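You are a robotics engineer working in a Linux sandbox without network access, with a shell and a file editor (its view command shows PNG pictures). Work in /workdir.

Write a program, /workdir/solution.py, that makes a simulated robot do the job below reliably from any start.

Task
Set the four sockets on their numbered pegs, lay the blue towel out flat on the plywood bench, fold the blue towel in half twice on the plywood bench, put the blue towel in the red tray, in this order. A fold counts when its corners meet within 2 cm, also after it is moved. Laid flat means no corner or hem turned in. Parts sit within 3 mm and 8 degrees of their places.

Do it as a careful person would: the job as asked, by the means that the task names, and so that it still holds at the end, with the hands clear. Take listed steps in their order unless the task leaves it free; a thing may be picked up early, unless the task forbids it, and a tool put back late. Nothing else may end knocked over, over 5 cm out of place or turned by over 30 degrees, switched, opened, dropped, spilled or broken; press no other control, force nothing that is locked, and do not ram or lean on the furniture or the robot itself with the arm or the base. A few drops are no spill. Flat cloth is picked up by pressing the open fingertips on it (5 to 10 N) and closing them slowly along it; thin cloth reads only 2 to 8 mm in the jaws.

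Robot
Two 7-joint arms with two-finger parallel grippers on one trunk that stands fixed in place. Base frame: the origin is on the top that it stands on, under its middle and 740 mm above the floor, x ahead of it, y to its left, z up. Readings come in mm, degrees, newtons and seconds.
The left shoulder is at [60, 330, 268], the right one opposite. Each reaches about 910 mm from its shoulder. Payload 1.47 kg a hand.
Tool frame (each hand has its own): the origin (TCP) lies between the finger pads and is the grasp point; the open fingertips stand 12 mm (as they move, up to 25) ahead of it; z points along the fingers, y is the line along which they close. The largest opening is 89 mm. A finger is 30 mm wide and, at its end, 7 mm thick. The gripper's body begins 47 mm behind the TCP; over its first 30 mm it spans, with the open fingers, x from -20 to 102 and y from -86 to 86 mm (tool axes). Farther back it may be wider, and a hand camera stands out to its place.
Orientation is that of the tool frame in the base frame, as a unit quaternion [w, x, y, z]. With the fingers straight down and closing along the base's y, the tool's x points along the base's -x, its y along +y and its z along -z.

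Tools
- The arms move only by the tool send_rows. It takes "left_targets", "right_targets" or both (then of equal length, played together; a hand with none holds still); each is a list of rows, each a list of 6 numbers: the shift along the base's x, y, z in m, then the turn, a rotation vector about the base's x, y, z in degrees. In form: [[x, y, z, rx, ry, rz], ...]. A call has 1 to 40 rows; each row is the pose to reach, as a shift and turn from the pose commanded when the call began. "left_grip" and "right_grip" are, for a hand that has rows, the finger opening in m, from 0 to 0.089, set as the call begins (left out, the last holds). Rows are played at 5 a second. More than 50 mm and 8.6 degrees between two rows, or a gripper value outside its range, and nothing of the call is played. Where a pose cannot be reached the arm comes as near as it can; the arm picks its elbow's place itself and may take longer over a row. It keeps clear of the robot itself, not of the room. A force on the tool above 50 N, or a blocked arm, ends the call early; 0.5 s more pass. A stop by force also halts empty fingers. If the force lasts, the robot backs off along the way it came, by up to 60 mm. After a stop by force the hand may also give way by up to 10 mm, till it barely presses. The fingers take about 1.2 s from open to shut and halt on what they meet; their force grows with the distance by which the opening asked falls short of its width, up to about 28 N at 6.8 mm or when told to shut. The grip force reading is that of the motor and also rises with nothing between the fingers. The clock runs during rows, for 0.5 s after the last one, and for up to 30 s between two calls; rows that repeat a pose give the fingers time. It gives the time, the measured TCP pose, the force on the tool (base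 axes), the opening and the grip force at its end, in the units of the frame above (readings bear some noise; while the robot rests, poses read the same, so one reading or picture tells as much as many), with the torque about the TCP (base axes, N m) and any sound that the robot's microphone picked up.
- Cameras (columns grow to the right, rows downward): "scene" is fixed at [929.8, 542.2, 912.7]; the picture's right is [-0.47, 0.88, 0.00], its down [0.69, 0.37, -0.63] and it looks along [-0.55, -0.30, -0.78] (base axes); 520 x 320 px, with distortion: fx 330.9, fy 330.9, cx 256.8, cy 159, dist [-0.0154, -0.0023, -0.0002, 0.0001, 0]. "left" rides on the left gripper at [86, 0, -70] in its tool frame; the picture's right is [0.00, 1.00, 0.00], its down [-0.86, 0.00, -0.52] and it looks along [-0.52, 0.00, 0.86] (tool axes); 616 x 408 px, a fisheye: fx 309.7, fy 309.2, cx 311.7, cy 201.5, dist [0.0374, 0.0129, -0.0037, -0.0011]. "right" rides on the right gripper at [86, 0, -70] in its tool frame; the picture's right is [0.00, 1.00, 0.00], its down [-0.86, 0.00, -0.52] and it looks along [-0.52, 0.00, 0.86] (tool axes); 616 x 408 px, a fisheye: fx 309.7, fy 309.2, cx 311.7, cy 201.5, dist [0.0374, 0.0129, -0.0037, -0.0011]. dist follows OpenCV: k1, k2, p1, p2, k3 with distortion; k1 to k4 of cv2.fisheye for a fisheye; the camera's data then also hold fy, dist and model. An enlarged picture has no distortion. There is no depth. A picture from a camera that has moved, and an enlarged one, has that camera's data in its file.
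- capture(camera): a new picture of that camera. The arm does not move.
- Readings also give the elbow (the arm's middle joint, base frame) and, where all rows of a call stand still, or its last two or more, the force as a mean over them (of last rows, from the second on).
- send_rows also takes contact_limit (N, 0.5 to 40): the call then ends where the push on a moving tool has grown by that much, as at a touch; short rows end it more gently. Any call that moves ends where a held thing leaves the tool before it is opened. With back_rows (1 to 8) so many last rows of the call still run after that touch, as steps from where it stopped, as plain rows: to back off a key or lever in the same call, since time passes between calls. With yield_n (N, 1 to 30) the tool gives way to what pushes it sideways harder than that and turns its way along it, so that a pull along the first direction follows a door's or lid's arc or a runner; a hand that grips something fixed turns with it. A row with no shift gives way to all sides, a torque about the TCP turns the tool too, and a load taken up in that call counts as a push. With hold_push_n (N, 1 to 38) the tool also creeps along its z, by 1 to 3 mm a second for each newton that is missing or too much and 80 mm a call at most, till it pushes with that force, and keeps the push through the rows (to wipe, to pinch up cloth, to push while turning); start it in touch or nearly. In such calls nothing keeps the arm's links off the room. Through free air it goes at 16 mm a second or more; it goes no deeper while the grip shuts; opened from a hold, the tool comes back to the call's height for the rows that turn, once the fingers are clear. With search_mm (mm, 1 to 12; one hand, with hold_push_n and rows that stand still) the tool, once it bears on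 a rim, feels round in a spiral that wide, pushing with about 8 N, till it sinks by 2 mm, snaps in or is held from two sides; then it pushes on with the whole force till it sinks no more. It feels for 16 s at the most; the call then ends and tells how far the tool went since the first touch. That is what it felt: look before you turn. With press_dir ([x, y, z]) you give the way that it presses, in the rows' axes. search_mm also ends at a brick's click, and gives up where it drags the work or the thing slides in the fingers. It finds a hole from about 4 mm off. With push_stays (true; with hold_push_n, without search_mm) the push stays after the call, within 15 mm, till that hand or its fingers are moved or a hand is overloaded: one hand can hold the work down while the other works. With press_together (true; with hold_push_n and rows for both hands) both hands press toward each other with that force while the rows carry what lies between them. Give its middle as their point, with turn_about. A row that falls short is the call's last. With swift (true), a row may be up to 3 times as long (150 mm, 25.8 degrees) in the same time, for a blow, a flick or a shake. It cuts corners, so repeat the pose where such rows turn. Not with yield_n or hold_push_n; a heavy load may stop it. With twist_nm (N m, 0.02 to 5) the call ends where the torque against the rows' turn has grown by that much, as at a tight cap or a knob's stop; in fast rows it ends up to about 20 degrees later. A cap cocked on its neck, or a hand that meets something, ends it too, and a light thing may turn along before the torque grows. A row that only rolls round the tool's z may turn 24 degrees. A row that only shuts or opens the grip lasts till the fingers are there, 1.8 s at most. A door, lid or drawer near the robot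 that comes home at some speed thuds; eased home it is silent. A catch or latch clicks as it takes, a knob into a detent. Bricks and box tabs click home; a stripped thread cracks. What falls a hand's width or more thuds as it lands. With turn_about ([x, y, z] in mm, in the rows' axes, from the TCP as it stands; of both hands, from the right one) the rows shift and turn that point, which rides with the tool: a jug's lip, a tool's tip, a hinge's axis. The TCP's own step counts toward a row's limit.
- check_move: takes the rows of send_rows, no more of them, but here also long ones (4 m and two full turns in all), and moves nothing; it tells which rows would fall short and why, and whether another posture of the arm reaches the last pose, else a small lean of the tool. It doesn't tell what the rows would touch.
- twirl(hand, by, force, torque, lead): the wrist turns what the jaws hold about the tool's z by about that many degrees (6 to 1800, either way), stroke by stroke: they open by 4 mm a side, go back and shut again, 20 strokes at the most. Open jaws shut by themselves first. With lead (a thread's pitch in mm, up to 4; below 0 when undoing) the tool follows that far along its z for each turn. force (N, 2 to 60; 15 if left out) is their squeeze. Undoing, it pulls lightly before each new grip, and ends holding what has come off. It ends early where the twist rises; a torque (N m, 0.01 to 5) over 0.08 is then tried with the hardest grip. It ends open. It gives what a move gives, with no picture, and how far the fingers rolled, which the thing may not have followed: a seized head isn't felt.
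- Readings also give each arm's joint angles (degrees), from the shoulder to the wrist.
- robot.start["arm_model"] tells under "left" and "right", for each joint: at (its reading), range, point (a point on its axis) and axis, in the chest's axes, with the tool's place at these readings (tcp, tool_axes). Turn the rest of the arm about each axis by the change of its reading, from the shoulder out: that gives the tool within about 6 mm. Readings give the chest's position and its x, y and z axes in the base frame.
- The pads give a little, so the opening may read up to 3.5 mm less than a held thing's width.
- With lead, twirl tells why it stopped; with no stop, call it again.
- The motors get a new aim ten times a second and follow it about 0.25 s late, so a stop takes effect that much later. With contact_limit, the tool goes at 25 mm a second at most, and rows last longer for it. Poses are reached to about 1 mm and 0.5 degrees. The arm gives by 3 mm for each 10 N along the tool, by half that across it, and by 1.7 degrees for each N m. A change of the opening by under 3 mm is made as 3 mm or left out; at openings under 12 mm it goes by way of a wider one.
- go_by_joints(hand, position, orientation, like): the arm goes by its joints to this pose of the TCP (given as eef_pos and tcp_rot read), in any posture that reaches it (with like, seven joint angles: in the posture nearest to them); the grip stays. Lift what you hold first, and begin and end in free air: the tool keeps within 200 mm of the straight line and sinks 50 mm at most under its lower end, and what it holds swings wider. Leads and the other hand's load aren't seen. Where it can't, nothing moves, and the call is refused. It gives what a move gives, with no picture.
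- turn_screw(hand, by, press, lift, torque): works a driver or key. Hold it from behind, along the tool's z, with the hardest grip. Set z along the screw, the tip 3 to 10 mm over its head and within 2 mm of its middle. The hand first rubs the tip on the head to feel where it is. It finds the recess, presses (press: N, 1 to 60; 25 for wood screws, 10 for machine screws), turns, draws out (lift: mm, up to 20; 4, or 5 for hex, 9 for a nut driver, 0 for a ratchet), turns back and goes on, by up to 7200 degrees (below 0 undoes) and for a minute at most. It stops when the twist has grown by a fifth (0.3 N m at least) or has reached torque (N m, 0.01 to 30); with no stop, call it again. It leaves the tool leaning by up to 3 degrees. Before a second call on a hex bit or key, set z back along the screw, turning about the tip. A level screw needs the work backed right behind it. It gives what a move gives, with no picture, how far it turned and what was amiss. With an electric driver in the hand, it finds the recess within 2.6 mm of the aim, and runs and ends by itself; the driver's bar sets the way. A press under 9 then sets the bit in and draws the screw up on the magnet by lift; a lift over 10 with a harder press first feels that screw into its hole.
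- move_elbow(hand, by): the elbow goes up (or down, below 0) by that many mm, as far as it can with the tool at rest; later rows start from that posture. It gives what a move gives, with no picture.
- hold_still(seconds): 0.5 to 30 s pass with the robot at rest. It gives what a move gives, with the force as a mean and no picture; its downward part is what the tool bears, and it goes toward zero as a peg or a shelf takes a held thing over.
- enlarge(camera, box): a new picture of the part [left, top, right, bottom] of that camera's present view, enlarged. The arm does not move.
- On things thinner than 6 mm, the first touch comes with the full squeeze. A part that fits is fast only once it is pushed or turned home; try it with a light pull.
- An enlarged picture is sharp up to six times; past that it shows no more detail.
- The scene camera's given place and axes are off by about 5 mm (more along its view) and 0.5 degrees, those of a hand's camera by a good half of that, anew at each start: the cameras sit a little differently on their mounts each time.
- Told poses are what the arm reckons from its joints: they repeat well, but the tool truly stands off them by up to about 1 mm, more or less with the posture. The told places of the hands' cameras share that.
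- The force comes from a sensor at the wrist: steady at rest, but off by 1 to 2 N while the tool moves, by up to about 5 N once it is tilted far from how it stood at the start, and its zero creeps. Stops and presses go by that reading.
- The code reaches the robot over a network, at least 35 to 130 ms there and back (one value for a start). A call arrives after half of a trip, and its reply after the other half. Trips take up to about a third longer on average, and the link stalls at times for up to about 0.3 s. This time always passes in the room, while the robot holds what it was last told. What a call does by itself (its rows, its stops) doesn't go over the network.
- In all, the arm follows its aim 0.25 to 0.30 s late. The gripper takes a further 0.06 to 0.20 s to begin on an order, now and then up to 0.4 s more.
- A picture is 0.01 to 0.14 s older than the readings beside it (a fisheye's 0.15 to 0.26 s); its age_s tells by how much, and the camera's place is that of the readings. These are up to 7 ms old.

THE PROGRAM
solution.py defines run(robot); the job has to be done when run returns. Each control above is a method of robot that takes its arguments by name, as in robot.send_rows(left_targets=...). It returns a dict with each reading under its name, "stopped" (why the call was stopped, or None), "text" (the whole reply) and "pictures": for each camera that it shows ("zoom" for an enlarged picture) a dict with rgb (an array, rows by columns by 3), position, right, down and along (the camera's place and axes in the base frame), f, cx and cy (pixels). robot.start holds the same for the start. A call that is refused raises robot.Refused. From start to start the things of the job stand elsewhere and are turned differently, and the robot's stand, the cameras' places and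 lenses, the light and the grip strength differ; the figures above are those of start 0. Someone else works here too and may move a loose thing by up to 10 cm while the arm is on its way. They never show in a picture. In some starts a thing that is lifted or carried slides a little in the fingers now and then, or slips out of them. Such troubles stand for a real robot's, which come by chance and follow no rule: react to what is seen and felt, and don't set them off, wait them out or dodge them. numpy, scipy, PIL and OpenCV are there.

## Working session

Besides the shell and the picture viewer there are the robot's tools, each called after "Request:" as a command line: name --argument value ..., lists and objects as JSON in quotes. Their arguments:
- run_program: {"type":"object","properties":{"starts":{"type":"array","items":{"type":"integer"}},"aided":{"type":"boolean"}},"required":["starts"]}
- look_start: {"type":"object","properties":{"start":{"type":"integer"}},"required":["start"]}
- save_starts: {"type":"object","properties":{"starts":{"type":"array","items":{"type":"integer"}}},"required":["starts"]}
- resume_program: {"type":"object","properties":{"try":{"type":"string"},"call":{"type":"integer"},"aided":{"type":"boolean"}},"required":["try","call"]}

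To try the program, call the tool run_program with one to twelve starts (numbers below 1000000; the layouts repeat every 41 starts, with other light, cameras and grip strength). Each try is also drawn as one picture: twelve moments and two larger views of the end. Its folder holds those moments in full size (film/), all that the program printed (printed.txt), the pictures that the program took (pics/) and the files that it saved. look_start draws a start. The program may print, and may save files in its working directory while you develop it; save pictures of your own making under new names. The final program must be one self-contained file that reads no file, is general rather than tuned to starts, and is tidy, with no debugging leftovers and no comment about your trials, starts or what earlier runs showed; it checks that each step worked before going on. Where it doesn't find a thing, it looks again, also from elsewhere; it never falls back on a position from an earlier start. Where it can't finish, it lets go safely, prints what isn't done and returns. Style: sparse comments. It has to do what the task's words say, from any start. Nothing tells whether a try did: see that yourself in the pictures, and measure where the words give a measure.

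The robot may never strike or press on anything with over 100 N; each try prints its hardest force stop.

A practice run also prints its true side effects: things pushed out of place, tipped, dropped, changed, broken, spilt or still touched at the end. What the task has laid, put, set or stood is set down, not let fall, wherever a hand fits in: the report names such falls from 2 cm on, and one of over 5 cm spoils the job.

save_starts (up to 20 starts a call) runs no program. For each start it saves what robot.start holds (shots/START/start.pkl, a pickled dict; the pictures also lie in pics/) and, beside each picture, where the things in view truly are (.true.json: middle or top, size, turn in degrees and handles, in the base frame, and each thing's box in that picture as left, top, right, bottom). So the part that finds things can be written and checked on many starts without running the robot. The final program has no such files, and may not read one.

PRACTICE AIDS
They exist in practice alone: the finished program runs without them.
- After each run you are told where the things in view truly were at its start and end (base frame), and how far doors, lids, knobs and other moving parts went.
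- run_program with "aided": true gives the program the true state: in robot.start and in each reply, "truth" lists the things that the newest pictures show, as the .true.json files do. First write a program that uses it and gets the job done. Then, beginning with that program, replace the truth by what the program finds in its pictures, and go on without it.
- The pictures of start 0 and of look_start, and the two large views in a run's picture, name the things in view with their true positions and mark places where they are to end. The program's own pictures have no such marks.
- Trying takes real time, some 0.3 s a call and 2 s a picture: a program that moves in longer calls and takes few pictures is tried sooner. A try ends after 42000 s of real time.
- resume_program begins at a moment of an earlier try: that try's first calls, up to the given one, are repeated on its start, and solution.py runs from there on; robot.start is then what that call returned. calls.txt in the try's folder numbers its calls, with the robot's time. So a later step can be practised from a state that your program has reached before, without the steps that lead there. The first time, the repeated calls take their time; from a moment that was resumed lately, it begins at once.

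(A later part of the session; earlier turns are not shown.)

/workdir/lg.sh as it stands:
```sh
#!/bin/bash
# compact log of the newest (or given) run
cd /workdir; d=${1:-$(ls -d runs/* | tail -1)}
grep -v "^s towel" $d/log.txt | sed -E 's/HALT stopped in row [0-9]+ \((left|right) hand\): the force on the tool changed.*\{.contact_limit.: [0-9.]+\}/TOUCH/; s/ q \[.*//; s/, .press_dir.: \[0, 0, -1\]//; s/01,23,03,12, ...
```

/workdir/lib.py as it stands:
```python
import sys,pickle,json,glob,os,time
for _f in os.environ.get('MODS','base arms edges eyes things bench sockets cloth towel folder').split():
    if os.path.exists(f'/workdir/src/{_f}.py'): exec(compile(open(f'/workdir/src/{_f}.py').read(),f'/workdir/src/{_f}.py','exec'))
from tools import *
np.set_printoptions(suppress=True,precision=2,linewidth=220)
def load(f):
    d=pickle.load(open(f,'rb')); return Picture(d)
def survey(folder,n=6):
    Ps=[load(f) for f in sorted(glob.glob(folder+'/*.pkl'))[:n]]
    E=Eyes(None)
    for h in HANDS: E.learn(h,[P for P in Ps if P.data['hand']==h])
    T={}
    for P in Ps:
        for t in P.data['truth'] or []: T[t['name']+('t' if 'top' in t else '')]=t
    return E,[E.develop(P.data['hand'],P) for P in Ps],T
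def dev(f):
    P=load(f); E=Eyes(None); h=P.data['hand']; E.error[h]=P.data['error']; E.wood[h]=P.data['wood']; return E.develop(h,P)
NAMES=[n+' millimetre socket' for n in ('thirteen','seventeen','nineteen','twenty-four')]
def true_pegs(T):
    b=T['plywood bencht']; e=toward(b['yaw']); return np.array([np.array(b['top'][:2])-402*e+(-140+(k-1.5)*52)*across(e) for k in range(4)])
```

```bash
cd /workdir && python3 sum.py 107; cat src/sockets.py | head -120; df -h /workdir | tail -1
```

```text
107_start0 S@129 #27:28% GM M unpinch #41:86%/f4.0 spread unpinch #44:98%/f1.0 fold !T is out of reach! #45:98%/f0.8 fold !T is out of reach! #46:98%/f0.8 fold !T is out of reach! #47:98%/f0.8 fold !T is out of reach! #48:98%/f0.8 fold !T is out of reach! #49:98%/f0.8 fold !T is out of reach! #50:98%/f0.9 fold !T is out of reach! #51:98%/f0.9 fold !T is out of reach! #52:98%/f0.9 fold !T is out of reach! !end T is not laid out and folded! END 527.9
107_start1 S@119 #27:24% GM unpinch #40:97%/f1.5 flatten #42:97%/f0.6 fold !there is no room for T! GM unpinch #56:68% spread #59:83% spread #62:79% spread !end late! END 750.2
107_start12 S@228 #31:26% GM M M M unpinch #58:93%/f3.8 spread unpinch #61:97%/f2.0 flatten #63:97%/f1.6 flatten !a move was cut short: left hand out of reach, ap! !end late! END 728.4
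107_start13 S@113 #27:25% GM M unpinch #41:97%/f1.3 flatten !T is out of reach! #42:97%/f1.1 flatten !T is out of reach! #43:97%/f1.3 flatten !T is out of reach! #44:97%/f1.1 spread unpinch #47:98%/f0.9 fold #51:28% Gcatch !no corner was caught! Gcatch !no corner was caught! GM unpinch !end late! END 1405.8
107_start17 S@178 #30:24% GM M M unpinch #54:97%/f1.4 flatten !T is out of reach! #55:97%/f1.4 flatten !T is out of reach! #56:97%/f1.3 flatten !T is out of reach! #57:97%/f1.7 spread !T slipped! GM M unpinch !end late! END 758.9
107_start2 S@132 #29:26% GM unpinch #39:97%/f1.0 flatten #41:98%/f0.5 fold !there is no room for T! Gcatch !no two corners were found! Gcatch !no corner was caught! !end late! END 825.1
107_start21 S@205 #34:25% GM M unpinch #54:95%/f1.7 flatten !a move was cut short: right hand out of reach, a! #56:96%/f0.9 fold #60:25%/m6/g[17,62,23,17] stow #63:24% GM M unpinch !end late! END 955.6
107_start26 S@109 #27:24% GM !T slipped! GM unpinch #49:63% spread unpinch #52:91%/f4.1 spread unpinch #55:99%/f0.6 fold !a move was cut short: stopped in row 6 (left han! #58:99%/f0.6 fold !T is out of reach! #59:99%/f0.7 fold !T is out of reach! #60:99%/f0.7 fold !T is out of reach! #61:99%/f0.6 fold !T is out of reach! #62:99%/f0.7 fold !T is out of reach! #63:99%/f0.6 fold !T is out of reach! #64:99%/f0.6 fold !T is out of reach! #65:99%/f0.8 fold !T is out of reach! !end T is not laid out and folded! END 670.8
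107_start3 S@132 #29:25% GM unpinch #39:97%/f0.7 fold !T is out of reach! #40:97%/f0.8 fold !T is out of reach! #41:97%/f0.7 fold !T is out of reach! #42:97%/f0.8 fold !T is out of reach! #43:97%/f0.7 fold !T is out of reach! #44:97%/f0.8 fold !T is out of reach! #45:97%/f1.0 fold !T is out of reach! #46:97%/f0.9 fold !T is out of reach! #47:97%/f0.8 fold !T is out of reach! !end T is not laid out and folded! END 425.9
107_start38 S@160 #30:26% GM M !there is no room for T! GM M !there is no room for T! GM M M M M !there is no room for T! !end late! END 937.3
107_start6 S@117 #27:24% GM M M unpinch #60:91%/f2.4 flatten #62:94%/f1.6 flatten !T is out of reach! #63:94%/f1.6 flatten !T is out of reach! #64:94%/f1.7 spread unpinch #67:95%/f3.6 spread unpinch !end late! END 732.2
107_start7 S@277 #35:26% GM unpinch #51:97%/f2.3 flatten #53:98%/f1.2 flatten #55:98%/f1.2 flatten #57:98%/f1.4 spread !T slipped! GM M unpinch !end late! END 801.1
TRAVEL = 170.0
GRIP_Z = 36.0
PITCHES = (0, -12, -24, -34, 14)
# Where a hand stands (x, y, z, yaw) to see the bench; the right hand's is the mirror image.
VIEWS = ((330, 520, 400, -90), (480, 220, 360, 0), (330, 260, 400, 90))
MORE_VIEWS = ((420, 200, 260, -70), (300, 150, 230, 0), (520, 330, 300, 50), (240, 570, 260, 90))


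def skimming(pitch):
    """The height at which pitched fingers just clear the bench."""
    return 3 + 24 * math.cos(math.radians(pitch)) + 15 * abs(math.sin(math.radians(pitch)))


class Worker:
    def __init__(self, robot):
        self.arms = Arms(robot)
        self.eyes = Eyes(self.arms)
        self.bench = Bench()

    def side(self, hand):
        return 1 if hand == "left" else -1

    def park(self, hand):
        """Out of the way, in a plain posture."""
        arms, side = self.arms, self.side(hand)
        rest = pose((200, 620 * side), 300, 60 * side)
        if dist(arms.aim[hand], rest) > 5 and not arms.astray(hand):
            arms.withdraw(hand, 110)
            arms.attempt({hand: arms.way(hand, rest, TRAVEL)})
        if dist(arms.aim[hand], rest) > 5 or arms.astray(hand):
            arms.unwind(hand, rest, [-64, -32, 0, 134, 0, 78, 0])
        if dist(arms.aim[hand], rest) > 5:
            arms.unwind(hand, pose(arms.shoulder[hand][:2] + [330, 0], 320, 0), [0, -10, 0, 120, 0, 60, 0])
            arms.attempt({hand: arms.way(hand, rest, TRAVEL)})

    def survey(self, views):
        arms, shots = self.arms, {h: [] for h in HANDS}
        for x, y, z, yaw in views:
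            ways = {}
            for hand in HANDS:
                xy = (x, y * self.side(hand))
                goal = pose(xy, z, yaw * self.side(hand), 12 * arms.outward(hand, xy))
                ways[hand] = [arms.here(hand, z=max(arms.aim[hand][2], 230)), goal]
            arms.attempt(ways, grips={h: OPEN for h in HANDS})
            for hand in HANDS:
                shots[hand].append(self.eyes.take(hand))
        for hand in HANDS:
            if hand not in self.eyes.error:
                self.eyes.learn(hand, shots[hand])
        return [self.eyes.develop(hand, shot) for hand in HANDS for shot in shots[hand]]


class SocketSetter:
    def __init__(self, worker):
        self.worker, self.arms, self.eyes, self.bench = worker, worker.arms, worker.eyes, worker.bench
        self.seated = set()
        self.busy = None
        self.spoilt, self.blind, self.missing = [], [], []

    def set_all(self):
        bench = self.bench
        pictures = self.worker.survey(VIEWS)
        bench.rail = Rail.spot(pictures)
        if bench.rail is None:
            pictures += self.worker.survey(MORE_VIEWS)
            bench.rail = Rail.spot(pictures)
        if bench.rail is None:
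            raise Trouble("the pegs were not found")
        bench.draw(pictures)
        self.pictures = pictures
        for k in range(4):
            for xy in bench.candidates(pictures, k)[:1]:
                bench.sockets[k] = Socket(k, at(xy, 0))
        self.measure_rail()
        order = sorted(range(4), key=lambda k: -dist(bench.sockets[k].foot[:2], bench.rail.middle) if k in bench.sockets else 0)
        for k in 12 * order:
            if k not in self.seated and self.missing.count(k) < 2:
                try:
                    self.step(k)
                except Trouble:
                    if self.busy:
                        self.worker.park(self.busy)
                    self.busy = None
        if len(self.seated) < 4:
            raise Trouble("not on its peg: socket " + ", ".join(str(SIZES[k]) for k in range(4) if k not in self.seated))

    def step(self, k):
        """Finds the socket and brings it one move nearer to its peg."""
        socket = self.locate(k)
        if socket is None:
            self.missing.append(k)
            return
        self.bench.sockets[k] = socket
        if self.sits(socket):
            self.seated.add(k)
            return
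        by_tilt = (self.onto_peg, self.passing_on), (self.standing_up, self.rolling_out), (self.laying_down, self.passing_on)
        for moves in by_tilt[round(socket.tilt / 90)]:
            plan = self.choose(socket, moves(socket))
            if plan:
                self.transfer(socket, *plan, to_peg=moves == self.onto_peg)
                return
        raise Trouble("no way to take the socket")

    def sits(self, socket):
        return (dist(socket.foot[:2], self.bench.rail.peg(socket.k)) < 3.5 and socket.tilt < 5
                and abs(socket.foot[2] - RAIL_TOP) < 2.5)

    def use(self, hand):
        self.worker.park(other(hand))
        if self.arms.astray(hand):
            self.worker.park(hand)
        self.busy = hand

    def switching(self, hand):
        return 0.8 if self.busy == other(hand) else 0.0

    def look_from(self, xy, z, then=None, opening=OPEN):
        """Brings a hand over xy, best one that also reaches the next place."""
        arms, options = self.arms, []
/dev/vda        252G  9.5G   72G  12% /
```

```bash
cd /workdir && cat tmp/off.py; cat tmp/room.py; ls tmp/state*; grep -n "STEP fold" -A14 runs/107_start3*/log.txt | cut -c1-260 | head -40; grep -n "lay  ->\|lay ->" runs/107_start*/log.txt | cut -c1-150
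```

```text
import sys,glob,pickle,time; sys.path.insert(0,'/workdir')
from solution import *
def folder(f):
    bench, eyes, lens, tray = pickle.load(open(f, "rb"))
    A=Arms.__new__(Arms); A.shoulder={'left':np.array([60,330,268.]),'right':np.array([60,-330,268.])}; A.now={'t':0}
    W=Worker.__new__(Worker); W.arms=A; W.eyes=None; W.bench=B=Bench(); B.__dict__.update(bench)
    c=B.corners.mean(0); yaw=45 if c[1]>200 else 90 if c[1]>-100 else -90; e=toward(yaw)
    B.rail=Rail(c-402*e-140*across(e),yaw+90); B.sockets={k: Socket(k, at(B.rail.peg(k), 12)) for k in range(4)}
    F=TowelFolder(W); F.tray=Tray.__new__(Tray); F.tray.__dict__.update(tray); F.hands.map_room(F.tray); return F
if __name__=='__main__':
  for f in sorted(glob.glob('/workdir/tmp/state*')):
    F=folder(f); t=time.time(); P=cheapest(F.overhangs()); print(f[19:],F.tray.middle.round(),len(P),round(time.time()-t,1))
    for c,p in P[:4]: print('  ',round(c,1),p.keeper,p.skew,p.near.round(),p.end.round(),[(round(m+F.hands.worst(other(p.keeper),u+o),1),u[0][3:].round()) for m,_,u,o in cheapest(p.taking(F.arms)) if F.hands.worst(other(p.keeper),u+o)<99][:2])
from off import *
ims=[]
for f in sorted(glob.glob('/workdir/tmp/state*')):
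    F=folder(f); B=F.bench; H=F.hands
    im=np.zeros(B.grid.shape+(3,),np.uint8); im[B.top]=(120,160,200); im[H.clear<0]=(0,0,160); im[B.wall]=(160,80,0)
    im=cv2.resize(im,None,fx=2,fy=2,interpolation=0)
    P=cheapest(F.overhangs())
    for c,p in P[:1]:
        q=np.array([p.near,p.far,p.far+225*p.n,p.near+225*p.n]); cv2.polylines(im,[(B.grid.cells(q)*2).astype(np.int32)],True,(255,255,255),1)
    im=np.ascontiguousarray(im[::-1][40:640,100:520]); cv2.putText(im,f[19:],(0,15),0,0.5,(255,255,255)); ims.append(cv2.resize(im,None,fx=.7,fy=.7))
while len(ims)%5: ims.append(0*ims[0])
cv2.imwrite('m.png',np.vstack([np.hstack(ims[i:i+5]) for i in range(0,len(ims),5)]))
tmp/state_600_865_784.pkl
tmp/state_635_-657_1002.pkl
tmp/state_929_542_912.pkl
tmp/state_931_-589_1111.pkl
tmp/state_940_718_770.pkl
tmp/state_972_-472_673.pkl
tmp/state_982_377_781.pkl
runs/107_start3/log.txt:152:[341.2 #39] STEP fold
runs/107_start3/log.txt-153-   impossible {'left': '[394.6 -10.7  24.  -53.3   0.   -0. ]', 'right': '[249.6 182.5  27.9 -53.3 -14.3  19.2]'} every row is in reach
runs/107_start3/log.txt-154-   impossible {'left': '[394.6 -10.7  24.  -53.3   0.   -0. ]', 'right': '[249.6 182.5  27.9 -53.3 -14.3  19.2]'} every row is in reach
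runs/107_start3/log.txt-155-   impossible {'left': '[394.6 -10.7  24.  -53.3   0.   -0. ]', 'right': '[246.7 186.3  26.5 -53.3  -7.2   9.6]'} every row is in reach
runs/107_start3/log.txt-156-   impossible {'left': '[394.6 -10.7  24.  -53.3   0.   -0. ]', 'right': '[246.7 186.3  26.5 -53.3  -7.2   9.6]'} every row is in reach
runs/107_start3/log.txt-157-   impossible {'left': '[394.6 -10.7  24.  -53.3   0.   -0. ]', 'right': '[248.5 183.9  24.  -53.3   0.   -0. ]'} every row is in reach
runs/107_start3/log.txt-158-   impossible {'left': '[394.6 -10.7  24.  -53.3   0.   -0. ]', 'right': '[248.5 183.9  24.  -53.3   0.   -0. ]'} every row is in reach
runs/107_start3/log.txt-159-   impossible {'left': '[392.8  -8.3  26.5 -53.3  -7.2   9.6]', 'right': '[249.6 182.5  27.9 -53.3 -14.3  19.2]'} every row is in reach
runs/107_start3/log.txt-160-   impossible {'left': '[392.8  -8.3  26.5 -53.3  -7.2   9.6]', 'right': '[249.6 182.5  27.9 -53.3 -14.3  19.2]'} every row is in reach
runs/107_start3/log.txt-161-   impossible {'left': '[396.4 -13.1  26.5 -53.3   7.2  -9.6]', 'right': '[249.6 182.5  27.9 -53.3 -14.3  19.2]'} every row is in reach
runs/107_start3/log.txt-162-   impossible {'left': '[396.4 -13.1  26.5 -53.3   7.2  -9.6]', 'right': '[249.6 182.5  27.9 -53.3 -14.3  19.2]'} every row is in reach
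runs/107_start3/log.txt-163-   impossible {'left': '[392.8  -8.3  26.5 -53.3  -7.2   9.6]', 'right': '[246.7 186.3  26.5 -53.3  -7.2   9.6]'} every row is in reach
runs/107_start3/log.txt-164-   impossible {'left': '[392.8  -8.3  26.5 -53.3  -7.2   9.6]', 'right': '[246.7 186.3  26.5 -53.3  -7.2   9.6]'} every row is in reach
runs/107_start3/log.txt-165-   impossible {'left': '[396.4 -13.1  26.5 -53.3   7.2  -9.6]', 'right': '[246.7 186.3  26.5 -53.3  -7.2   9.6]'} every row is in reach
runs/107_start3/log.txt-166-   impossible {'left': '[396.4 -13.1  26.5 -53.3   7.2  -9.6]', 'right': '[246.7 186.3  26.5 -53.3  -7.2   9.6]'} every row is in reach
--
runs/107_start3/log.txt:190:[351.2 #40] STEP fold
runs/107_start3/log.txt-191-   impossible {'left': '[394.7 -11.1  24.  -53.1   0.   -0. ]', 'right': '[247.  180.6  27.9 -53.1 -14.4  19.2]'} every row is in reach
runs/107_start3/log.txt-192-   impossible {'left': '[394.7 -11.1  24.  -53.1   0.   -0. ]', 'right': '[247.  180.6  27.9 -53.1 -14.4  19.2]'} every row is in reach
runs/107_start3/log.txt-193-   impossible {'left': '[394.7 -11.1  24.  -53.1   0.   -0. ]', 'right': '[244.1 184.4  26.5 -53.1  -7.2   9.6]'} every row is in reach
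runs/107_start3/log.txt-194-   impossible {'left': '[394.7 -11.1  24.  -53.1   0.   -0. ]', 'right': '[244.1 184.4  26.5 -53.1  -7.2   9.6]'} every row is in reach
runs/107_start3/log.txt-195-   impossible {'left': '[394.7 -11.1  24.  -53.1   0.   -0. ]', 'right': '[245.9 182.   24.  -53.1   0.   -0. ]'} every row is in reach
runs/107_start3/log.txt-196-   impossible {'left': '[394.7 -11.1  24.  -53.1   0.   -0. ]', 'right': '[245.9 182.   24.  -53.1   0.   -0. ]'} every row is in reach
runs/107_start3/log.txt-197-   impossible {'left': '[392.9  -8.7  26.5 -53.1  -7.2   9.6]', 'right': '[247.  180.6  27.9 -53.1 -14.4  19.2]'} every row is in reach
runs/107_start3/log.txt-198-   impossible {'left': '[392.9  -8.7  26.5 -53.1  -7.2   9.6]', 'right': '[247.  180.6  27.9 -53.1 -14.4  19.2]'} every row is in reach
runs/107_start3/log.txt-199-   impossible {'left': '[396.6 -13.5  26.5 -53.1   7.2  -9.6]', 'right': '[247.  180.6  27.9 -53.1 -14.4  19.2]'} every row is in reach
runs/107_start3/log.txt-200-   impossible {'left': '[396.6 -13.5  26.5 -53.1   7.2  -9.6]', 'right': '[247.  180.6  27.9 -53.1 -14.4  19.2]'} every row is in reach
runs/107_start3/log.txt-201-   impossible {'left': '[392.9  -8.7  26.5 -53.1  -7.2   9.6]', 'right': '[244.1 184.4  26.5 -53.1  -7.2   9.6]'} every row is in reach
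runs/107_start3/log.txt-202-   impossible {'left': '[392.9  -8.7  26.5 -53.1  -7.2   9.6]', 'right': '[244.1 184.4  26.5 -53.1  -7.2   9.6]'} every row is in reach
runs/107_start3/log.txt-203-   impossible {'left': '[396.6 -13.5  26.5 -53.1   7.2  -9.6]', 'right': '[244.1 184.4  26.5 -53.1  -7.2   9.6]'} every row is in reach
runs/107_start3/log.txt-204-   impossible {'left': '[396.6 -13.5  26.5 -53.1   7.2  -9.6]', 'right': '[244.1 184.4  26.5 -53.1  -7.2   9.6]'} every row is in reach
--
runs/107_start3/log.txt:228:[361.8 #41] STEP fold
runs/107_start3/log.txt-229-   impossible {'left': '[394.6 -11.7  24.  -53.3   0.   -0. ]', 'right': '[250.1 182.1  27.9 -53.3 -14.4  19.2]'} every row is in reach
runs/107_start3/log.txt-230-   impossible {'left': '[394.6 -11.7  24.  -53.3   0.   -0. ]', 'right': '[250.1 182.1  27.9 -53.3 -14.4  19.2]'} every row is in reach
runs/107_start3/log.txt-231-   impossible {'left': '[394.6 -11.7  24.  -53.3   0.   -0. ]', 'right': '[247.3 186.   26.5 -53.3  -7.2   9.6]'} every row is in reach
runs/107_start3/log.txt-232-   impossible {'left': '[394.6 -11.7  24.  -53.3   0.   -0. ]', 'right': '[247.3 186.   26.5 -53.3  -7.2   9.6]'} every row is in reach
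runs/107_start3/log.txt-233-   impossible {'left': '[394.6 -11.7  24.  -53.3   0.   -0. ]', 'right': '[249.1 183.6  24.  -53.3   0.   -0. ]'} every row is in reach
runs/107_start3/log.txt-234-   impossible {'left': '[394.6 -11.7  24.  -53.3   0.   -0. ]', 'right': '[249.1 183.6  24.  -53.3   0.   -0. ]'} every row is in reach
runs/107_start3/log.txt-235-   impossible {'left': '[392.8  -9.3  26.5 -53.3  -7.2   9.6]', 'right': '[250.1 182.1  27.9 -53.3 -14.4  19.2]'} every row is in reach
runs/107_start0/log.txt:93:[243.8 #34 cpu0.5] lay  -> Land([300. 120.] 80 n [-1.   0.2])
runs/107_start0/log.txt:109:[297.4 #38 cpu0.5] lay  -> Land([300. 120.] 80 n [-1.   0.2])
runs/107_start0/log.txt:163:[364.4 #40 cpu0.8] lay  -> Land([460.   0.] 50 n [ 0.8 -0.6])
runs/107_start0/log.txt:200:[430.2 #43 cpu0.6] lay  -> Land([280. 160.] 40 n [-0.6  0.8])
runs/107_start1/log.txt:99:[259.9 #37 cpu0.7] lay  -> Land([260. 240.] 90 n [-1.  0.])
runs/107_start1/log.txt:149:[333.3 #39 cpu0.5] lay  -> Land([460.   0.] 50 n [ 0.8 -0.6])
runs/107_start1/log.txt:288:[502.2 #53 cpu0.6] lay  -> Land([260. 240.] 90 n [-1.  0.])
runs/107_start1/log.txt:340:[563.8 #55 cpu0.7] lay  -> Land([460.   0.] 50 n [ 0.8 -0.6])
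runs/107_start1/log.txt:387:[639.9 #58 cpu0.6] lay  -> Land([280. 140.] 50 n [-0.8  0.6])
runs/107_start1/log.txt:421:[692.7 #61 cpu0.5] lay  -> Land([460.   0.] 50 n [ 0.8 -0.6])
runs/107_start1/log.txt:453:[747.4 #64 cpu0.6] lay  -> Land([280. 140.] 50 n [-0.8  0.6])
runs/107_start12/log.txt:136:[374.9 #43 cpu0.6] lay  -> Land([300. 240.] 90 n [-1.  0.])
runs/107_start12/log.txt:152:[430.8 #47 cpu0.5] lay  -> Land([300. 220.] 90 n [-1.  0.])
runs/107_start12/log.txt:168:[487.6 #51 cpu0.6] lay  -> Land([300. 220.] 90 n [-1.  0.])
runs/107_start12/log.txt:186:[549.2 #55 cpu0.5] lay  -> Land([300. 240.] 90 n [-1.  0.])
runs/107_start12/log.txt:231:[608.3 #57 cpu0.5] lay  -> Land([460.   0.] 50 n [ 0.8 -0.6])
runs/107_start12/log.txt:261:[665.6 #60 cpu0.8] lay  -> Land([280. 140.] 50 n [-0.8  0.6])
runs/107_start13/log.txt:93:[234.9 #34 cpu0.8] lay  -> Land([460. 140.] 90 n [ 1. -0.])
runs/107_start13/log.txt:109:[288.0 #38 cpu0.5] lay  -> Land([460. 140.] 90 n [ 1. -0.])
runs/107_start13/log.txt:151:[347.9 #40 cpu0.5] lay  -> Land([220.  40.] 90 n [-1.  0.])
runs/107_start13/log.txt:195:[437.2 #46 cpu0.8] lay  -> Land([440.   0.] 90 n [ 1. -0.])
runs/107_start13/log.txt:225:[490.0 #49 cpu0.5] lay  -> Over(right skew -45 edge [502.   2.] near [550.   2.] far [344. 208.])
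runs/107_start13/log.txt:533:[1338.8 #179 cpu0.6] lay  -> Land([460. 140.] 90 n [ 1. -0.])
runs/107_start13/log.txt:572:[1395.6 #181 cpu0.9] lay  -> Land([220.   0.] 90 n [-1.  0.])
runs/107_start17/log.txt:114:[300.2 #37 cpu0.9] lay  -> Land([460.  80.] 90 n [ 1. -0.])
runs/107_start17/log.txt:136:[368.8 #44 cpu0.5] lay  -> Land([460.  80.] 90 n [ 1. -0.])
runs/107_start17/log.txt:159:[444.4 #51 cpu0.9] lay  -> Land([460.  80.] 90 n [ 1. -0.])
runs/107_start17/log.txt:199:[504.1 #53 cpu0.5] lay  -> Land([220.   0.] 90 n [-1.  0.])
runs/107_start17/log.txt:257:[629.6 #62 cpu0.8] lay  -> Land([460.  80.] 90 n [ 1. -0.])
runs/107_start17/log.txt:276:[691.3 #66 cpu0.5] lay  -> Land([460.  80.] 90 n [ 1. -0.])
runs/107_start17/log.txt:316:[750.1 #68 cpu0.6] lay  -> Land([220.   0.] 90 n [-1.  0.])
runs/107_start2/log.txt:105:[258.5 #36 cpu0.6] lay  -> Land([340.   0.] 90 n [-1.  0.])
runs/107_start2/log.txt:153:[324.1 #38 cpu0.5] lay  -> Land([ 480. -100.] 100 n [1.  0.2])
runs/107_start21/log.txt:149:[355.0 #44 cpu0.5] lay  -> Land([460. 180.] 90 n [ 1. -0.])
runs/107_start21/log.txt:172:[431.5 #51 cpu0.5] lay  -> Land([460. 180.] 90 n [ 1. -0.])
runs/107_start21/log.txt:209:[486.1 #53 cpu0.6] lay  -> Land([220.   0.] 90 n [-1.  0.])
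runs/107_start21/log.txt:255:[571.2 #58 cpu0.4] lay  -> Over(left skew 45 edge [500.  30.] near [548.  30.] far [ 342. -177.])
runs/107_start21/log.txt:348:[819.2 #78 cpu0.7] lay  -> Land([460. 180.] 90 n [ 1. -0.])
runs/107_start21/log.txt:364:[878.5 #82 cpu1.1] lay  -> Land([460. 180.] 90 n [ 1. -0.])
runs/107_start21/log.txt:405:[946.8 #84 cpu1.2] lay  -> Land([220.   0.] 90 n [-1.  0.])
runs/107_start26/log.txt:100:[244.4 #37 cpu0.9] lay  -> Land([280. 240.] 90 n [-1.  0.])
runs/107_start26/log.txt:158:[373.0 #46 cpu0.9] lay  -> Land([340. 160.] 90 n [-1.  0.])
runs/107_start26/log.txt:212:[433.8 #48 cpu0.5] lay  -> Land([460.   0.] 50 n [ 0.8 -0.6])
runs/107_start26/log.txt:246:[496.8 #51 cpu1.0] lay  -> Land([300. 180.] 50 n [-0.8  0.6])
runs/107_start26/log.txt:277:[548.4 #54 cpu0.7] lay  -> Land([460.   0.] 50 n [ 0.8 -0.6])
runs/107_start3/log.txt:99:[263.0 #36 cpu0.5] lay  -> Land([420. 300.] 100 n [1.  0.2])
runs/107_start3/log.txt:142:[323.8 #38 cpu0.5] lay  -> Land([280. 180.] 40 n [-0.6  0.8])
runs/107_start38/log.txt:107:[277.9 #37 cpu0.7] lay  -> Land([340.   0.] 90 n [-1.  0.])
runs/107_start38/log.txt:123:[337.6 #41 cpu0.5] lay  -> Land([340.   0.] 90 n [-1.  0.])
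runs/107_start38/log.txt:182:[440.6 #46 cpu0.9] lay  -> Land([340.   0.] 90 n [-1.  0.])
runs/107_start38/log.txt:204:[512.0 #53 cpu0.7] lay  -> Land([340.   0.] 90 n [-1.  0.])
runs/107_start38/log.txt:263:[615.8 #58 cpu0.8] lay  -> Land([340.   0.] 90 n [-1.  0.])
runs/107_start38/log.txt:279:[673.8 #62 cpu0.6] lay  -> Land([340.   0.] 90 n [-1.  0.])
runs/107_start38/log.txt:303:[754.6 #69 cpu1.0] lay  -> Land([340.   0.] 90 n [-1.  0.])
runs/107_start38/log.txt:321:[815.5 #73 cpu1.0] lay  -> Land([340.   0.] 90 n [-1.  0.])
runs/107_start38/log.txt:337:[870.8 #77 cpu0.9] lay  -> Land([340.   0.] 90 n [-1.  0.])
runs/107_start6/log.txt:138:[364.9 #49 cpu0.8] lay  -> Land([460. -60.] 90 n [ 1. -0.])
runs/107_start6/log.txt:159:[427.5 #53 cpu0.6] lay  -> Land([460. -60.] 90 n [ 1. -0.])
runs/107_start6/log.txt:178:[492.1 #57 cpu0.7] lay  -> Land([ 460. -100.] 90 n [ 1. -0.])
runs/107_start6/log.txt:215:[548.6 #59 cpu0.6] lay  -> Land([220.   0.] 90 n [-1.  0.])
runs/107_start6/log.txt:270:[661.7 #66 cpu0.7] lay  -> Land([440.   0.] 90 n [ 1. -0.])
runs/107_start6/log.txt:305:[723.4 #69 cpu0.5] lay  -> Land([220.   0.] 90 n [-1.  0.])
runs/107_start7/log.txt:184:[427.4 #48 cpu0.5] lay  -> Land([300. 120.] 80 n [-1.   0.2])
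runs/107_start7/log.txt:228:[487.6 #50 cpu0.9] lay  -> Land([460.   0.] 50 n [ 0.8 -0.6])
runs/107_start7/log.txt:303:[665.9 #62 cpu0.6] lay  -> Land([300. 120.] 80 n [-1.   0.2])
runs/107_start7/log.txt:321:[726.0 #66 cpu0.6] lay  -> Land([300. 120.] 80 n [-1.   0.2])
runs/107_start7/log.txt:367:[793.3 #68 cpu0.5] lay  -> Land([460.   0.] 50 n [ 0.8 -0.6])
```

```bash
cd /workdir && ls shots | tr '\n' ' '; ls shots/3 shots/3/pics; python3 - <<'E'
import json,glob,pickle
t=json.load(open(sorted(glob.glob('shots/3/**/*scene.true.json',recursive=True))[0]))
print(json.dumps(t)[:2500])
s=pickle.load(open('shots/3/start.pkl','rb'))
print(s['arm_model']['left'])
E
sed -n 1,60p src/things.py
```

```text
0 1 10 11 12 13 14 15 16 17 18 19 2 20 21 22 23 24 25 26 27 28 29 3 30 31 32 33 34 35 36 37 38 39 4 40 41 42 43 5 6 7 8 82 9 shots/3:
pics
start.pkl

shots/3/pics:
000_left.json
000_left.png
000_left.true.json
000_right.json
000_right.png
000_right.true.json
000_scene.json
000_scene.png
000_scene.true.json
{"time_s": 0.0, "things": [{"name": "thirteen millimetre socket", "centre": [334.0, -87.0, 19.0], "size": [23.0, 23.0, 38.0], "yaw": -30.0, "tilt": 0, "foot_top_z": [0.0, 38.0], "box": [218, 107, 225, 118]}, {"name": "seventeen millimetre socket", "centre": [231.0, 64.0, 19.0], "size": [25.0, 25.0, 38.0], "yaw": 93.0, "tilt": 0, "foot_top_z": [0.0, 38.0], "box": [263, 111, 269, 119]}, {"name": "nineteen millimetre socket", "centre": [351.0, 40.0, 19.0], "size": [28.0, 28.0, 38.0], "yaw": 35.0, "tilt": 0, "foot_top_z": [0.0, 38.0], "box": [236, 122, 244, 134]}, {"name": "twenty-four millimetre socket", "centre": [140.0, -26.0, 19.0], "size": [35.0, 35.0, 38.0], "yaw": 165.0, "tilt": 0, "foot_top_z": [0.0, 38.0], "box": [261, 93, 269, 105]}, {"name": "blue towel", "centre": [390.0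, 137.0, 18.0], "corners": [[256.0, 138.0, 20.0], [230.0, 77.0, 23.0], [436.0, 60.0, 5.0], [514.0, 185.0, 12.0]], "top_z": 55.0, "own_corners": [[348.0, 77.0, 3.0], [497.0, 156.0, 1.0], [451.0, 201.0, 21.0], [238.0, 85.0, 1.0]], "lies_open": 0.24, "box": [227, 118, 276, 172]}, {"name": "plywood bench", "top": [318.0, 247.0, 0.0], "size": [1290.0, 690.0], "yaw": 45.0}, {"name": "red tray", "top": [616.0, 393.0, 4.0], "size": [230.0, 300.0], "yaw": 26.0}, {"name": "red tray", "centre": [616.0, 393.0, 15.0], "size": [240.0, 310.0, 30.0], "yaw": 26.0, "tilt": 0, "foot_top_z": [0.0, 30.0], "box": [188, 182, 320, 288]}]}
{'at': [-48.56, -22.57, 29.67, 119.64, 11.08, 80.35, 157.28], 'range': [[-175.0, 175.0], [-116.0, 118.0], [-175.0, 175.0], [-3.0, 181.0], [-175.0, 175.0], [-95.0, 178.0], [-175.0, 175.0]], 'point': [[60.0, 330.0, 0.0], [60.0, 330.0, 0.0], [-14.4, 245.7, 270.6], [32.9, 260.1, 288.1], [362.0, 381.5, 305.9], [362.0, 381.5, 305.9], [432.2, 410.9, 209.0]], 'axis': [[0.0, 0.0, -1.0], [-0.7497, 0.6618, 0.0], [0.254, 0.2877, -0.9234], [-0.3489, 0.9177, 0.19], [-0.9097, -0.3803, 0.1669], [-0.3857, 0.9226, 0.0004], [-0.0006, -0.0007, 1.0]], 'slides': [False, False, False, False, False, False, False], 'tcp': [432.2, 411.0, 59.2], 'tool_axes': [[-1.0, 0.0005, -0.0006], [0.0005, 1.0, 0.0007], [0.0006, 0.0007, -1.0]]}
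SIZES = (13, 17, 19, 24)
RADII = (11.5, 12.5, 14.0, 17.5)
LENGTH, HEX_PLAY = 38.0, 0.15
BAND = (3.2, 15.8)
NUMBER_AT, NUMBER_SIZE = 28.6, (9.1, 7.1)
RAIL_TOP, PEG_TOP, PEG_SIDE, PEG_PITCH = 12.0, 25.5, 9.7, 52.0
TAG_SIDE, TAG_OFFSET = 18.0, 27.0
# Sums of red, green and blue that are nil on plywood and high on the red, yellow, green and blue marks.
DYES = np.array([[1, -1, 0], [0.5, 0.5, -1], [-1, 1, 0], [-1, 0, 1]], np.float32)


def dyed(picture, k):
    a, b = picture.tint[..., 0], picture.tint[..., 1]
    hue = ((a > 0.38) & (b > -0.4), (b < -0.42) & (abs(a) < 0.3),
           (a < -0.33) & (b < 0.16), (b + 0.5 * a > 0.45) & (a < -0.25))[k]
    return hue & (picture.light.max(2) > 22)


def woody(picture):
    return (np.linalg.norm(picture.tint, axis=2) < 0.16) & (picture.light[..., 1] > 25)


def clothy(picture):
    a, b = picture.tint[..., 0], picture.tint[..., 1]
    return (b - a > 0.72) & (a < -0.2) & (b + 0.5 * a < 0.5) & (picture.light[..., 2] > 40)


def marks(picture, k, z):
    """Small patches of the k-th colour: where each lies at height z, its area, and its pixels."""
    count, labels = cv2.connectedComponents(cv2.dilate(dyed(picture, k).astype(np.uint8), np.ones((3, 3))))
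    labels *= dyed(picture, k)
    found = []
    for label, box in enumerate(ndimage.find_objects(labels), 1):
        pixels = np.argwhere(labels[box] == label)[:, ::-1] + [box[1].start, box[0].start]
        place = picture.on_plane(pixels.mean(0), z)
        scale = dist(place, picture.pos) / picture.f[0]
        if len(pixels) >= 4 and scale * picture.f[0] < 900 and 8 < scale * (np.ptp(pixels, axis=0).max() + 1) < 55:
            found.append((place[:2], len(pixels) * scale ** 2, pixels))
    return found


def align(picture, edges, start, slack, spans):
    """Moves a model until its edges lie on the picture's.

    edges(state) gives groups of (image, signed, points, along, inward); slack is how far each number may stray.
    Gives the state and, for each group, the share of its points that found their edge."""
    state = np.array(start, float)
    for span in spans:
        groups = edges(state, state)
        hits = [edge_hits(picture, *group[:1], *group[2:], span, group[1]) for group in groups]
        found, normal, step = (np.concatenate(part) for part in zip(*hits))
        scale = dist(groups[0][2][0], picture.pos) / picture.f[0]
        weight = np.clip(step * 0.5 - 0.4, 0, 1) * scale
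        anchor = state.copy()

        def misfit(s):
            points = np.concatenate([group[2] for group in edges(s, anchor)])
            return np.r_[((picture.project(points) - found) * normal).sum(1) * weight, 0.2 * (s - start) / slack]

        def loss(z):
```

```bash
cd /workdir && grep -n "STEP fold" -A45 runs/107_start21/log.txt | cut -c1-230; ls runs/107_start21/pics | tail -70 | tr '\n' ' '
```

```text
233:[534.0 #56] STEP fold
234-    {'left': 36.0}  l t 538.3 [442.6  22.9 149.3] [3. 0. 0.] F [ 0.1  0.2 -0.4] w 36.3 0.1 q [-22  20  65 119 -22  54  58] ez 535.8
235-    {'right': 36.0}  r t 540.2 [195.1   9.4 148.1] [3. 0. 0.] F [-0.2 -0.5  0.9] w 35.6 0.0 q [ 28 -17  40 145  14  50  54] ez 559.8
236-    {'left': 36.0}  l t 544.8 [443.7  22.3  39.7] [3. 0. 0.] F [ 0.2  0.5 -0.6] w 36.3 0.0 q [-10  33  50 122 -38  42  68] ez 496.1
237-   HALT stopped in row 2 (left hand): the force on the tool changed by as much as was asked; the commanded pose now lies on the row's line, as far along as th  {'contact_limit': 4} l t 546.3 [443.4  22.5  26.2] [ 3. -0. -0.] F
238-    {'right': 36.0}  r t 547.2 [192.5   8.7  38.6] [3. 0. 0.] F [-0.1 -0.5  0.4] w 35.6 0.0 q [ 23   4  45 151  -7  27  71] ez 558.0
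239-   HALT stopped in row 2 (right hand): the force on the tool changed by as much as was asked; the commanded pose now lies on the row's line, as far along as t  {'contact_limit': 4} r t 548.7 [193.    9.9  26.4] [ 3.  0. -0.] F
240-    {'left': 36.0, 'right': 36.0} {'hold_push_n': 7, 'press_dir': [0, 0, -1]} l t 550.6 [444.6  21.8  26.2] [ 3.  0. -0.] F [0.2 1.3 7.4] w 36.3 0.6 q [ -8  34  48 122 -39  40  69] ez 490.9
241-    {'left': 36.0, 'right': 36.0} {'hold_push_n': 7, 'press_dir': [0, 0, -1]} r t 550.6 [193.1   9.9  26. ] [ 3.  0. -0.] F [-1.2 -1.4  9. ] w 36.3 0.9 q [ 24   8  42 150 -13  25  75] ez 553.0
242-    {'left': 6, 'right': 6} {'hold_push_n': 7, 'press_dir': [0, 0, -1]} l t 553.4 [444.5  21.5  26.7] [ 3.  0. -0.] F [ 0.7 -0.1  4.9] w 5.5 0.1 q [ -8  34  48 122 -39  40  69] ez 490.8
243-    {'left': 6, 'right': 6} {'hold_push_n': 7, 'press_dir': [0, 0, -1]} r t 553.4 [194.    9.2  26.4] [ 3.  0. -0.] F [-0.6 -2.4  9.8] w 4.8 2.9 q [ 24   8  43 150 -13  25  75] ez 553.0
244-    {'left': 0, 'right': 0}  l t 554.9 [443.7  22.5  26.2] [ 3.  0. -0.] F [0.8 0.2 2. ] w 2.4 23.9 q [ -8  34  48 122 -39  41  68] ez 491.0
245-    {'left': 0, 'right': 0}  r t 554.9 [193.4   7.9  26.3] [ 3.  0. -0.] F [ 0.4 -0.9  4. ] w 2.4 23.7 q [ 24   7  43 150 -12  25  74] ez 553.9
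246-[554.9 #58 cpu0.4] take  -> {left: ([442.6  24.   24.    3.2   0.    0. ], Spot), right: ([196.5   9.2  24.    3.2   0.    0. ], Spot)}
247-   HALT stopped in row 1 (left hand): the force on the tool changed by as much as was asked; the commanded pose now lies on the row's line, as far along as th  {'contact_limit': 2.2} l t 559.5 [447.6  22.2 268.3] [ 3. -0. -0.]
248-   HALT stopped in row 1 (left hand): the force on the tool changed by as much as was asked; the commanded pose now lies on the row's line, as far along as th  {'contact_limit': 2.2} r t 559.5 [187.4   7.9 269.9] [ 3.  0. -0.]
249-   HALT stopped in row 1 (right hand): the force on the tool changed by as much as was asked; the commanded pose now lies on the row's line, as far along as t  {'contact_limit': 2.2} l t 560.6 [449.8  22.6 269.2] [ 3. -0. -0.]
250-   HALT stopped in row 1 (right hand): the force on the tool changed by as much as was asked; the commanded pose now lies on the row's line, as far along as t  {'contact_limit': 2.2} r t 560.6 [187.7   8.3 270.1] [3. 0. 0.] F 
251-[560.6 #58 cpu0.0] tauten  -> 262.20
252-[560.6 #58 cpu0.1] hoist  -> None
253-s towel [[467, 32, 31], [456, 20, 31], [168, 7, 31], [180, 16, 39]] 0.04 258.0
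254-   HANG T [[467, 32, 31], [456, 20, 31], [168, 7, 31], [180, 16, 39]] 0.04 258.0 01,23,03,12,02,13: [16, 17, 288, 288, 300, 276]
255-[571.2 #58 cpu0.4] lay  -> Over(left skew 45 edge [500.  30.] near [548.  30.] far [ 342. -177.])
256-    {'right': 30}  r t 572.7 [204.3 -16.9  31.7] [45.  0.  0.] F [-0.1 -0.6  0.2] w 29.7 0.1 q [ 39   2  26 155  -2  24  22] ez 560.1
257-   pairs planned [548.5  29.5] [ 342. -177.]
258-    {'right': 89.0}  r t 577.1 [425.1  38.6 259.6] [-45.  11. -11.] F [-0.1 -0.6  1.2] w 88.9 0.1 q [ 27  11  28 100 -21  74 106] ez 546.9
259-[578.2 #59 cpu0] peek
260-   PEEK T [[531, 33, -37], [539, 23, -21], [340, -179, 1], [320, -116, 1]] 0.49 19.0 01,23,03,12,02,13: [20, 66, 261, 284, 288, 260]
261-s towel [[531, 33, -37], [539, 23, -21], [340, -180, 1], [320, -116, 1]] 0.49 19.0
262-   find_pairs T [[531, 33, -37], [539, 23, -21], [340, -180, 1], [320, -116, 1]] 0.49 19.0 01,23,03,12,02,13: [20, 67, 261, 285, 289, 260]
263-   pairs found [543.7  23.6] [ 342.6 -177.8]
264-   REL once near [[-2.0, 16.0], [-4.0, 3.0]] far [[-3.0, 0.0], [28.0, 60.0]]
265-    {'right': 84}  r t 583.7 [544.6  35.1  -4.9] [-125.  -32.   32.] F [ 0.  -1.1 -1.1] w 84.0 0.1 q [ 12  61  18  72  28  70 133] ez 366.0
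266-     {'contact_limit': 6} r t 588.7 [494.8  35.3  47.7] [-125.  -32.   32.] F [-0.2 -1.1 -1.3] w 84.0 0.0 q [ 10  46  19  90  31  66 132] ez 435.1
267-    {'right': 62}  r t 590.1 [504.5  28.   44.4] [-125.  -32.   32.] F [-0.2 -1.2 -1.3] w 62.0 0.1 q [ 10  48  19  88  31  67 132] ez 429.0
268-    {'right': 40}  r t 591.5 [512.4  22.   39.2] [-125.  -32.   32.] F [-0.1 -0.8 -1.1] w 40.0 0.0 q [ 10  49  18  86  30  68 132] ez 423.2
269-    {'right': 20}  r t 593.0 [519.4  17.4  32.8] [-125.  -32.   32.] F [-0.3 -0.9 -1.1] w 20.0 0.1 q [  9  51  18  84  30  68 131] ez 416.1
270-    {'right': 0}  r t 594.4 [525.1  13.9  25.7] [-125.  -32.   32.] F [-0.5 -0.7 -0.8] w 3.3 10.7 q [  9  52  18  83  30  68 131] ez 409.9
271-    {'right': 24}  r t 602.5 [ 350.9 -149.2   39.5] [ 35. -32.  32.] F [ 0.  -1.2 -1.3] w 24.4 0.1 q [-44  30  55 137  16  53 -36] ez 508.1
272-    {'left': 30}  l t 606.9 [205.  -17.1  36.1] [-135.    0.   -0.] F [ 0.   0.2 -0.8] w 30.4 0.2 q [-43 -14 114 148  27  29 -88] ez 547.1
273-s towel [[327, -176, 9], [342, -178, 2], [322, -190, 1], [308, -117, 1]] 0.27 24.0
274-   turn_over T [[327, -176, 9], [342, -178, 2], [322, -190, 1], [308, -117, 1]] 0.27 24.0 01,23,03,12,02,13: [17, 74, 62, 23, 17, 70]
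275-   REL (out,n) nearUp nearLow farLow farUp [[-6, -9], [4, -21], [-19, -16], [20, 47]] MAX 74
276-    {'right': 89.0}  r t 617.3 [273.6 -95.4 270. ] [45. 11. 11.] F [ 0.2 -0.7  0.8] w 88.4 0.0 q [-24 -77  44 147  55  90 -46] ez 372.0
277-[618.4 #60] LOOK Sheet(area 25.3 box 235x153 hid 0 ([ 323. -185.] a98 f5) ([437. -91.] a82 f5) ([275.  75.] a89 f4) ([178. -25.] a88 f3)) misfit [141, 59, 6] faults [17.3 17.3 16.4 16.4]
278- T [[327, -176, 9], [342, -178, 2], [322, -190, 1], [308, -117, 1]] 0.27 24.0 01,23,03,12,02,13: [17, 74, 62, 23, 17, 70]
404_right.json 404_right.png 418_zoom.json 418_zoom.png 428_right.json 428_right.png 429_zoom.json 429_zoom.png 445_zoom.json 445_zoom.png 451_right.json 451_right.png 457_left.json 457_left.png 462_left.json 462_left.png 488_left.json 488_left.png 492_left.json 492_left.png 508_right.json 508_right.png 514_right.json 514_right.png 520_right.json 520_right.png 524_right.json 524_right.png 527_right.json 527_right.png 533_right.json 533_right.png 536_right.json 536_right.png 539_right.json 539_right.png 544_right.json 544_right.png 547_right.json 547_right.png 550_right.json 550_right.png 565_left.json 565_left.png 568_left.json 568_left.png 571_left.json 571_left.png 589_left.json 589_left.png 597_left.json 597_left.png 600_left.json 600_left.png 603_left.json 603_left.png 623_right.json 623_right.png 628_right.json 628_right.png 639_zoom.json 639_zoom.png 643_scene.json 643_scene.png 647_zoom.json 647_zoom.png 651_scene.json 651_scene.png 655_scene.json 655_scene.png 
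```

```bash
cd /workdir && cat tools.py v.sh looks.py | head -60; ls runs/107_start21/pics/*.png | sed -n '48,75p' | xargs -n1 basename | tr '\n' ' '; d=runs/107_start21/pics; python3 tools.py tmp/m.png 3 520 $d/418_zoom.png $d/428_right.png $d/429_zoom.png $d/445_zoom.png $d/451_right.png
```

```text
import cv2, numpy as np, glob, pickle, sys, os
def mont(ims, out, cols=3, size=None, labels=None):
    ims=[cv2.imread(i) if isinstance(i,str) else i for i in ims]
    ims=[cv2.cvtColor(i,cv2.COLOR_GRAY2BGR) if i.ndim==2 else i for i in ims]
    if size: ims=[cv2.resize(i,None,fx=size/max(i.shape[:2]),fy=size/max(i.shape[:2]),interpolation=cv2.INTER_AREA if size<max(i.shape[:2]) else cv2.INTER_CUBIC) for i in ims]
    H=max(i.shape[0] for i in ims); W=max(i.shape[1] for i in ims)
    rows=(len(ims)+cols-1)//cols
    M=np.zeros((rows*H,cols*W,3),np.uint8)
    for k,i in enumerate(ims):
        i=np.ascontiguousarray(i).copy()
        if labels: cv2.putText(i,str(labels[k]),(3,14),0,0.45,(0,255,255),1)
        M[k//cols*H:k//cols*H+i.shape[0],k%cols*W:k%cols*W+i.shape[1]]=i
    cv2.imwrite(out,M)
def bgr(rgb): return np.ascontiguousarray(rgb[...,::-1])
if __name__=='__main__':
    out,cols,size=sys.argv[1],int(sys.argv[2]),int(sys.argv[3])
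    mont(sys.argv[4:],out,cols,size,[os.path.basename(f)[:-4] for f in sys.argv[4:]])
#!/bin/bash
cd /workdir; G=${G:-"LOOK|T \[|lay|STEP|TROUB|imposs|: 0"} W=${W:-170} ./lg.sh; d=$(ls -d runs/* | tail -1); rm -f tmp/m.png; python3 tools.py tmp/m.png ${1:-3} ${2:-440} $d/pics/*zoom.png 2>/dev/null
import sys,re,os
from lib import *
# looks.py run... : top-down rectified views at every LOOK
ims=[];lab=[]
for d in sys.argv[2:]:
    d,_,sel=d.partition(':'); d=d if d.startswith('runs') else 'runs/'+d.replace('_','_start')
    for n in (sel.split(',') if sel else re.findall(r'#(\d+)\] LOOK',open(d+'/log.txt').read())):
        P=dev(glob.glob(f'{d}/{int(n):03d}_*.pkl')[0]); t=[t for t in P.data['truth'] or [] if 'towel' in t['name']]
        m=np.argwhere(clothy(P)[:240]&(P.light[:240,:,2]>70))[:,::-1]
        c=np.mean(t[0]['own_corners'],0)[:2] if t else P.on_plane(np.median(m,0),0)[:2]
        H=float(os.environ.get('H',310)); G=Grid(c,H,H/248); im=bgr(P.sample(G.points(2),P.rgb))
        if os.environ.get('K'):
            m=P.sample(G.points(2),clothy(P).astype(np.uint8))>0; g=im.astype(np.float32).sum(2); g/=np.median(g[m]); im//=2; im[m]=np.clip((g[m]-0.7)/0.5*255,0,255)[:,None]
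        for k,q in enumerate(t[0]['own_corners'] if t else []):
            u=G.cells(q).round().astype(int); cv2.circle(im,tuple(u.tolist()),3,(0,255,255),1)
        im=np.ascontiguousarray(im[::-1])
        for k,q in enumerate(t[0]['own_corners'] if t else []):
            u=G.cells(q).round().astype(int); cv2.putText(im,str(k),(int(u[0])+6,int(im.shape[0]-u[1])),0,0.6,(0,255,255),1)
        ims.append(im); lab.append(d.split('_start')[1]+' #'+n)
cols=int(sys.argv[1]); mont(ims,'tmp/m.png',cols,min(400,1600//cols),lab)
285_right.png 293_right.png 297_right.png 300_right.png 305_right.png 308_right.png 311_right.png 334_left.png 338_left.png 349_zoom.png 353_scene.png 357_zoom.png 361_scene.png 380_right.png 384_right.png 398_right.png 403_left.png 404_right.png 418_zoom.png 428_right.png 429_zoom.png 445_zoom.png 451_right.png 457_left.png 462_left.png 488_left.png 492_left.png 508_right.png 
```

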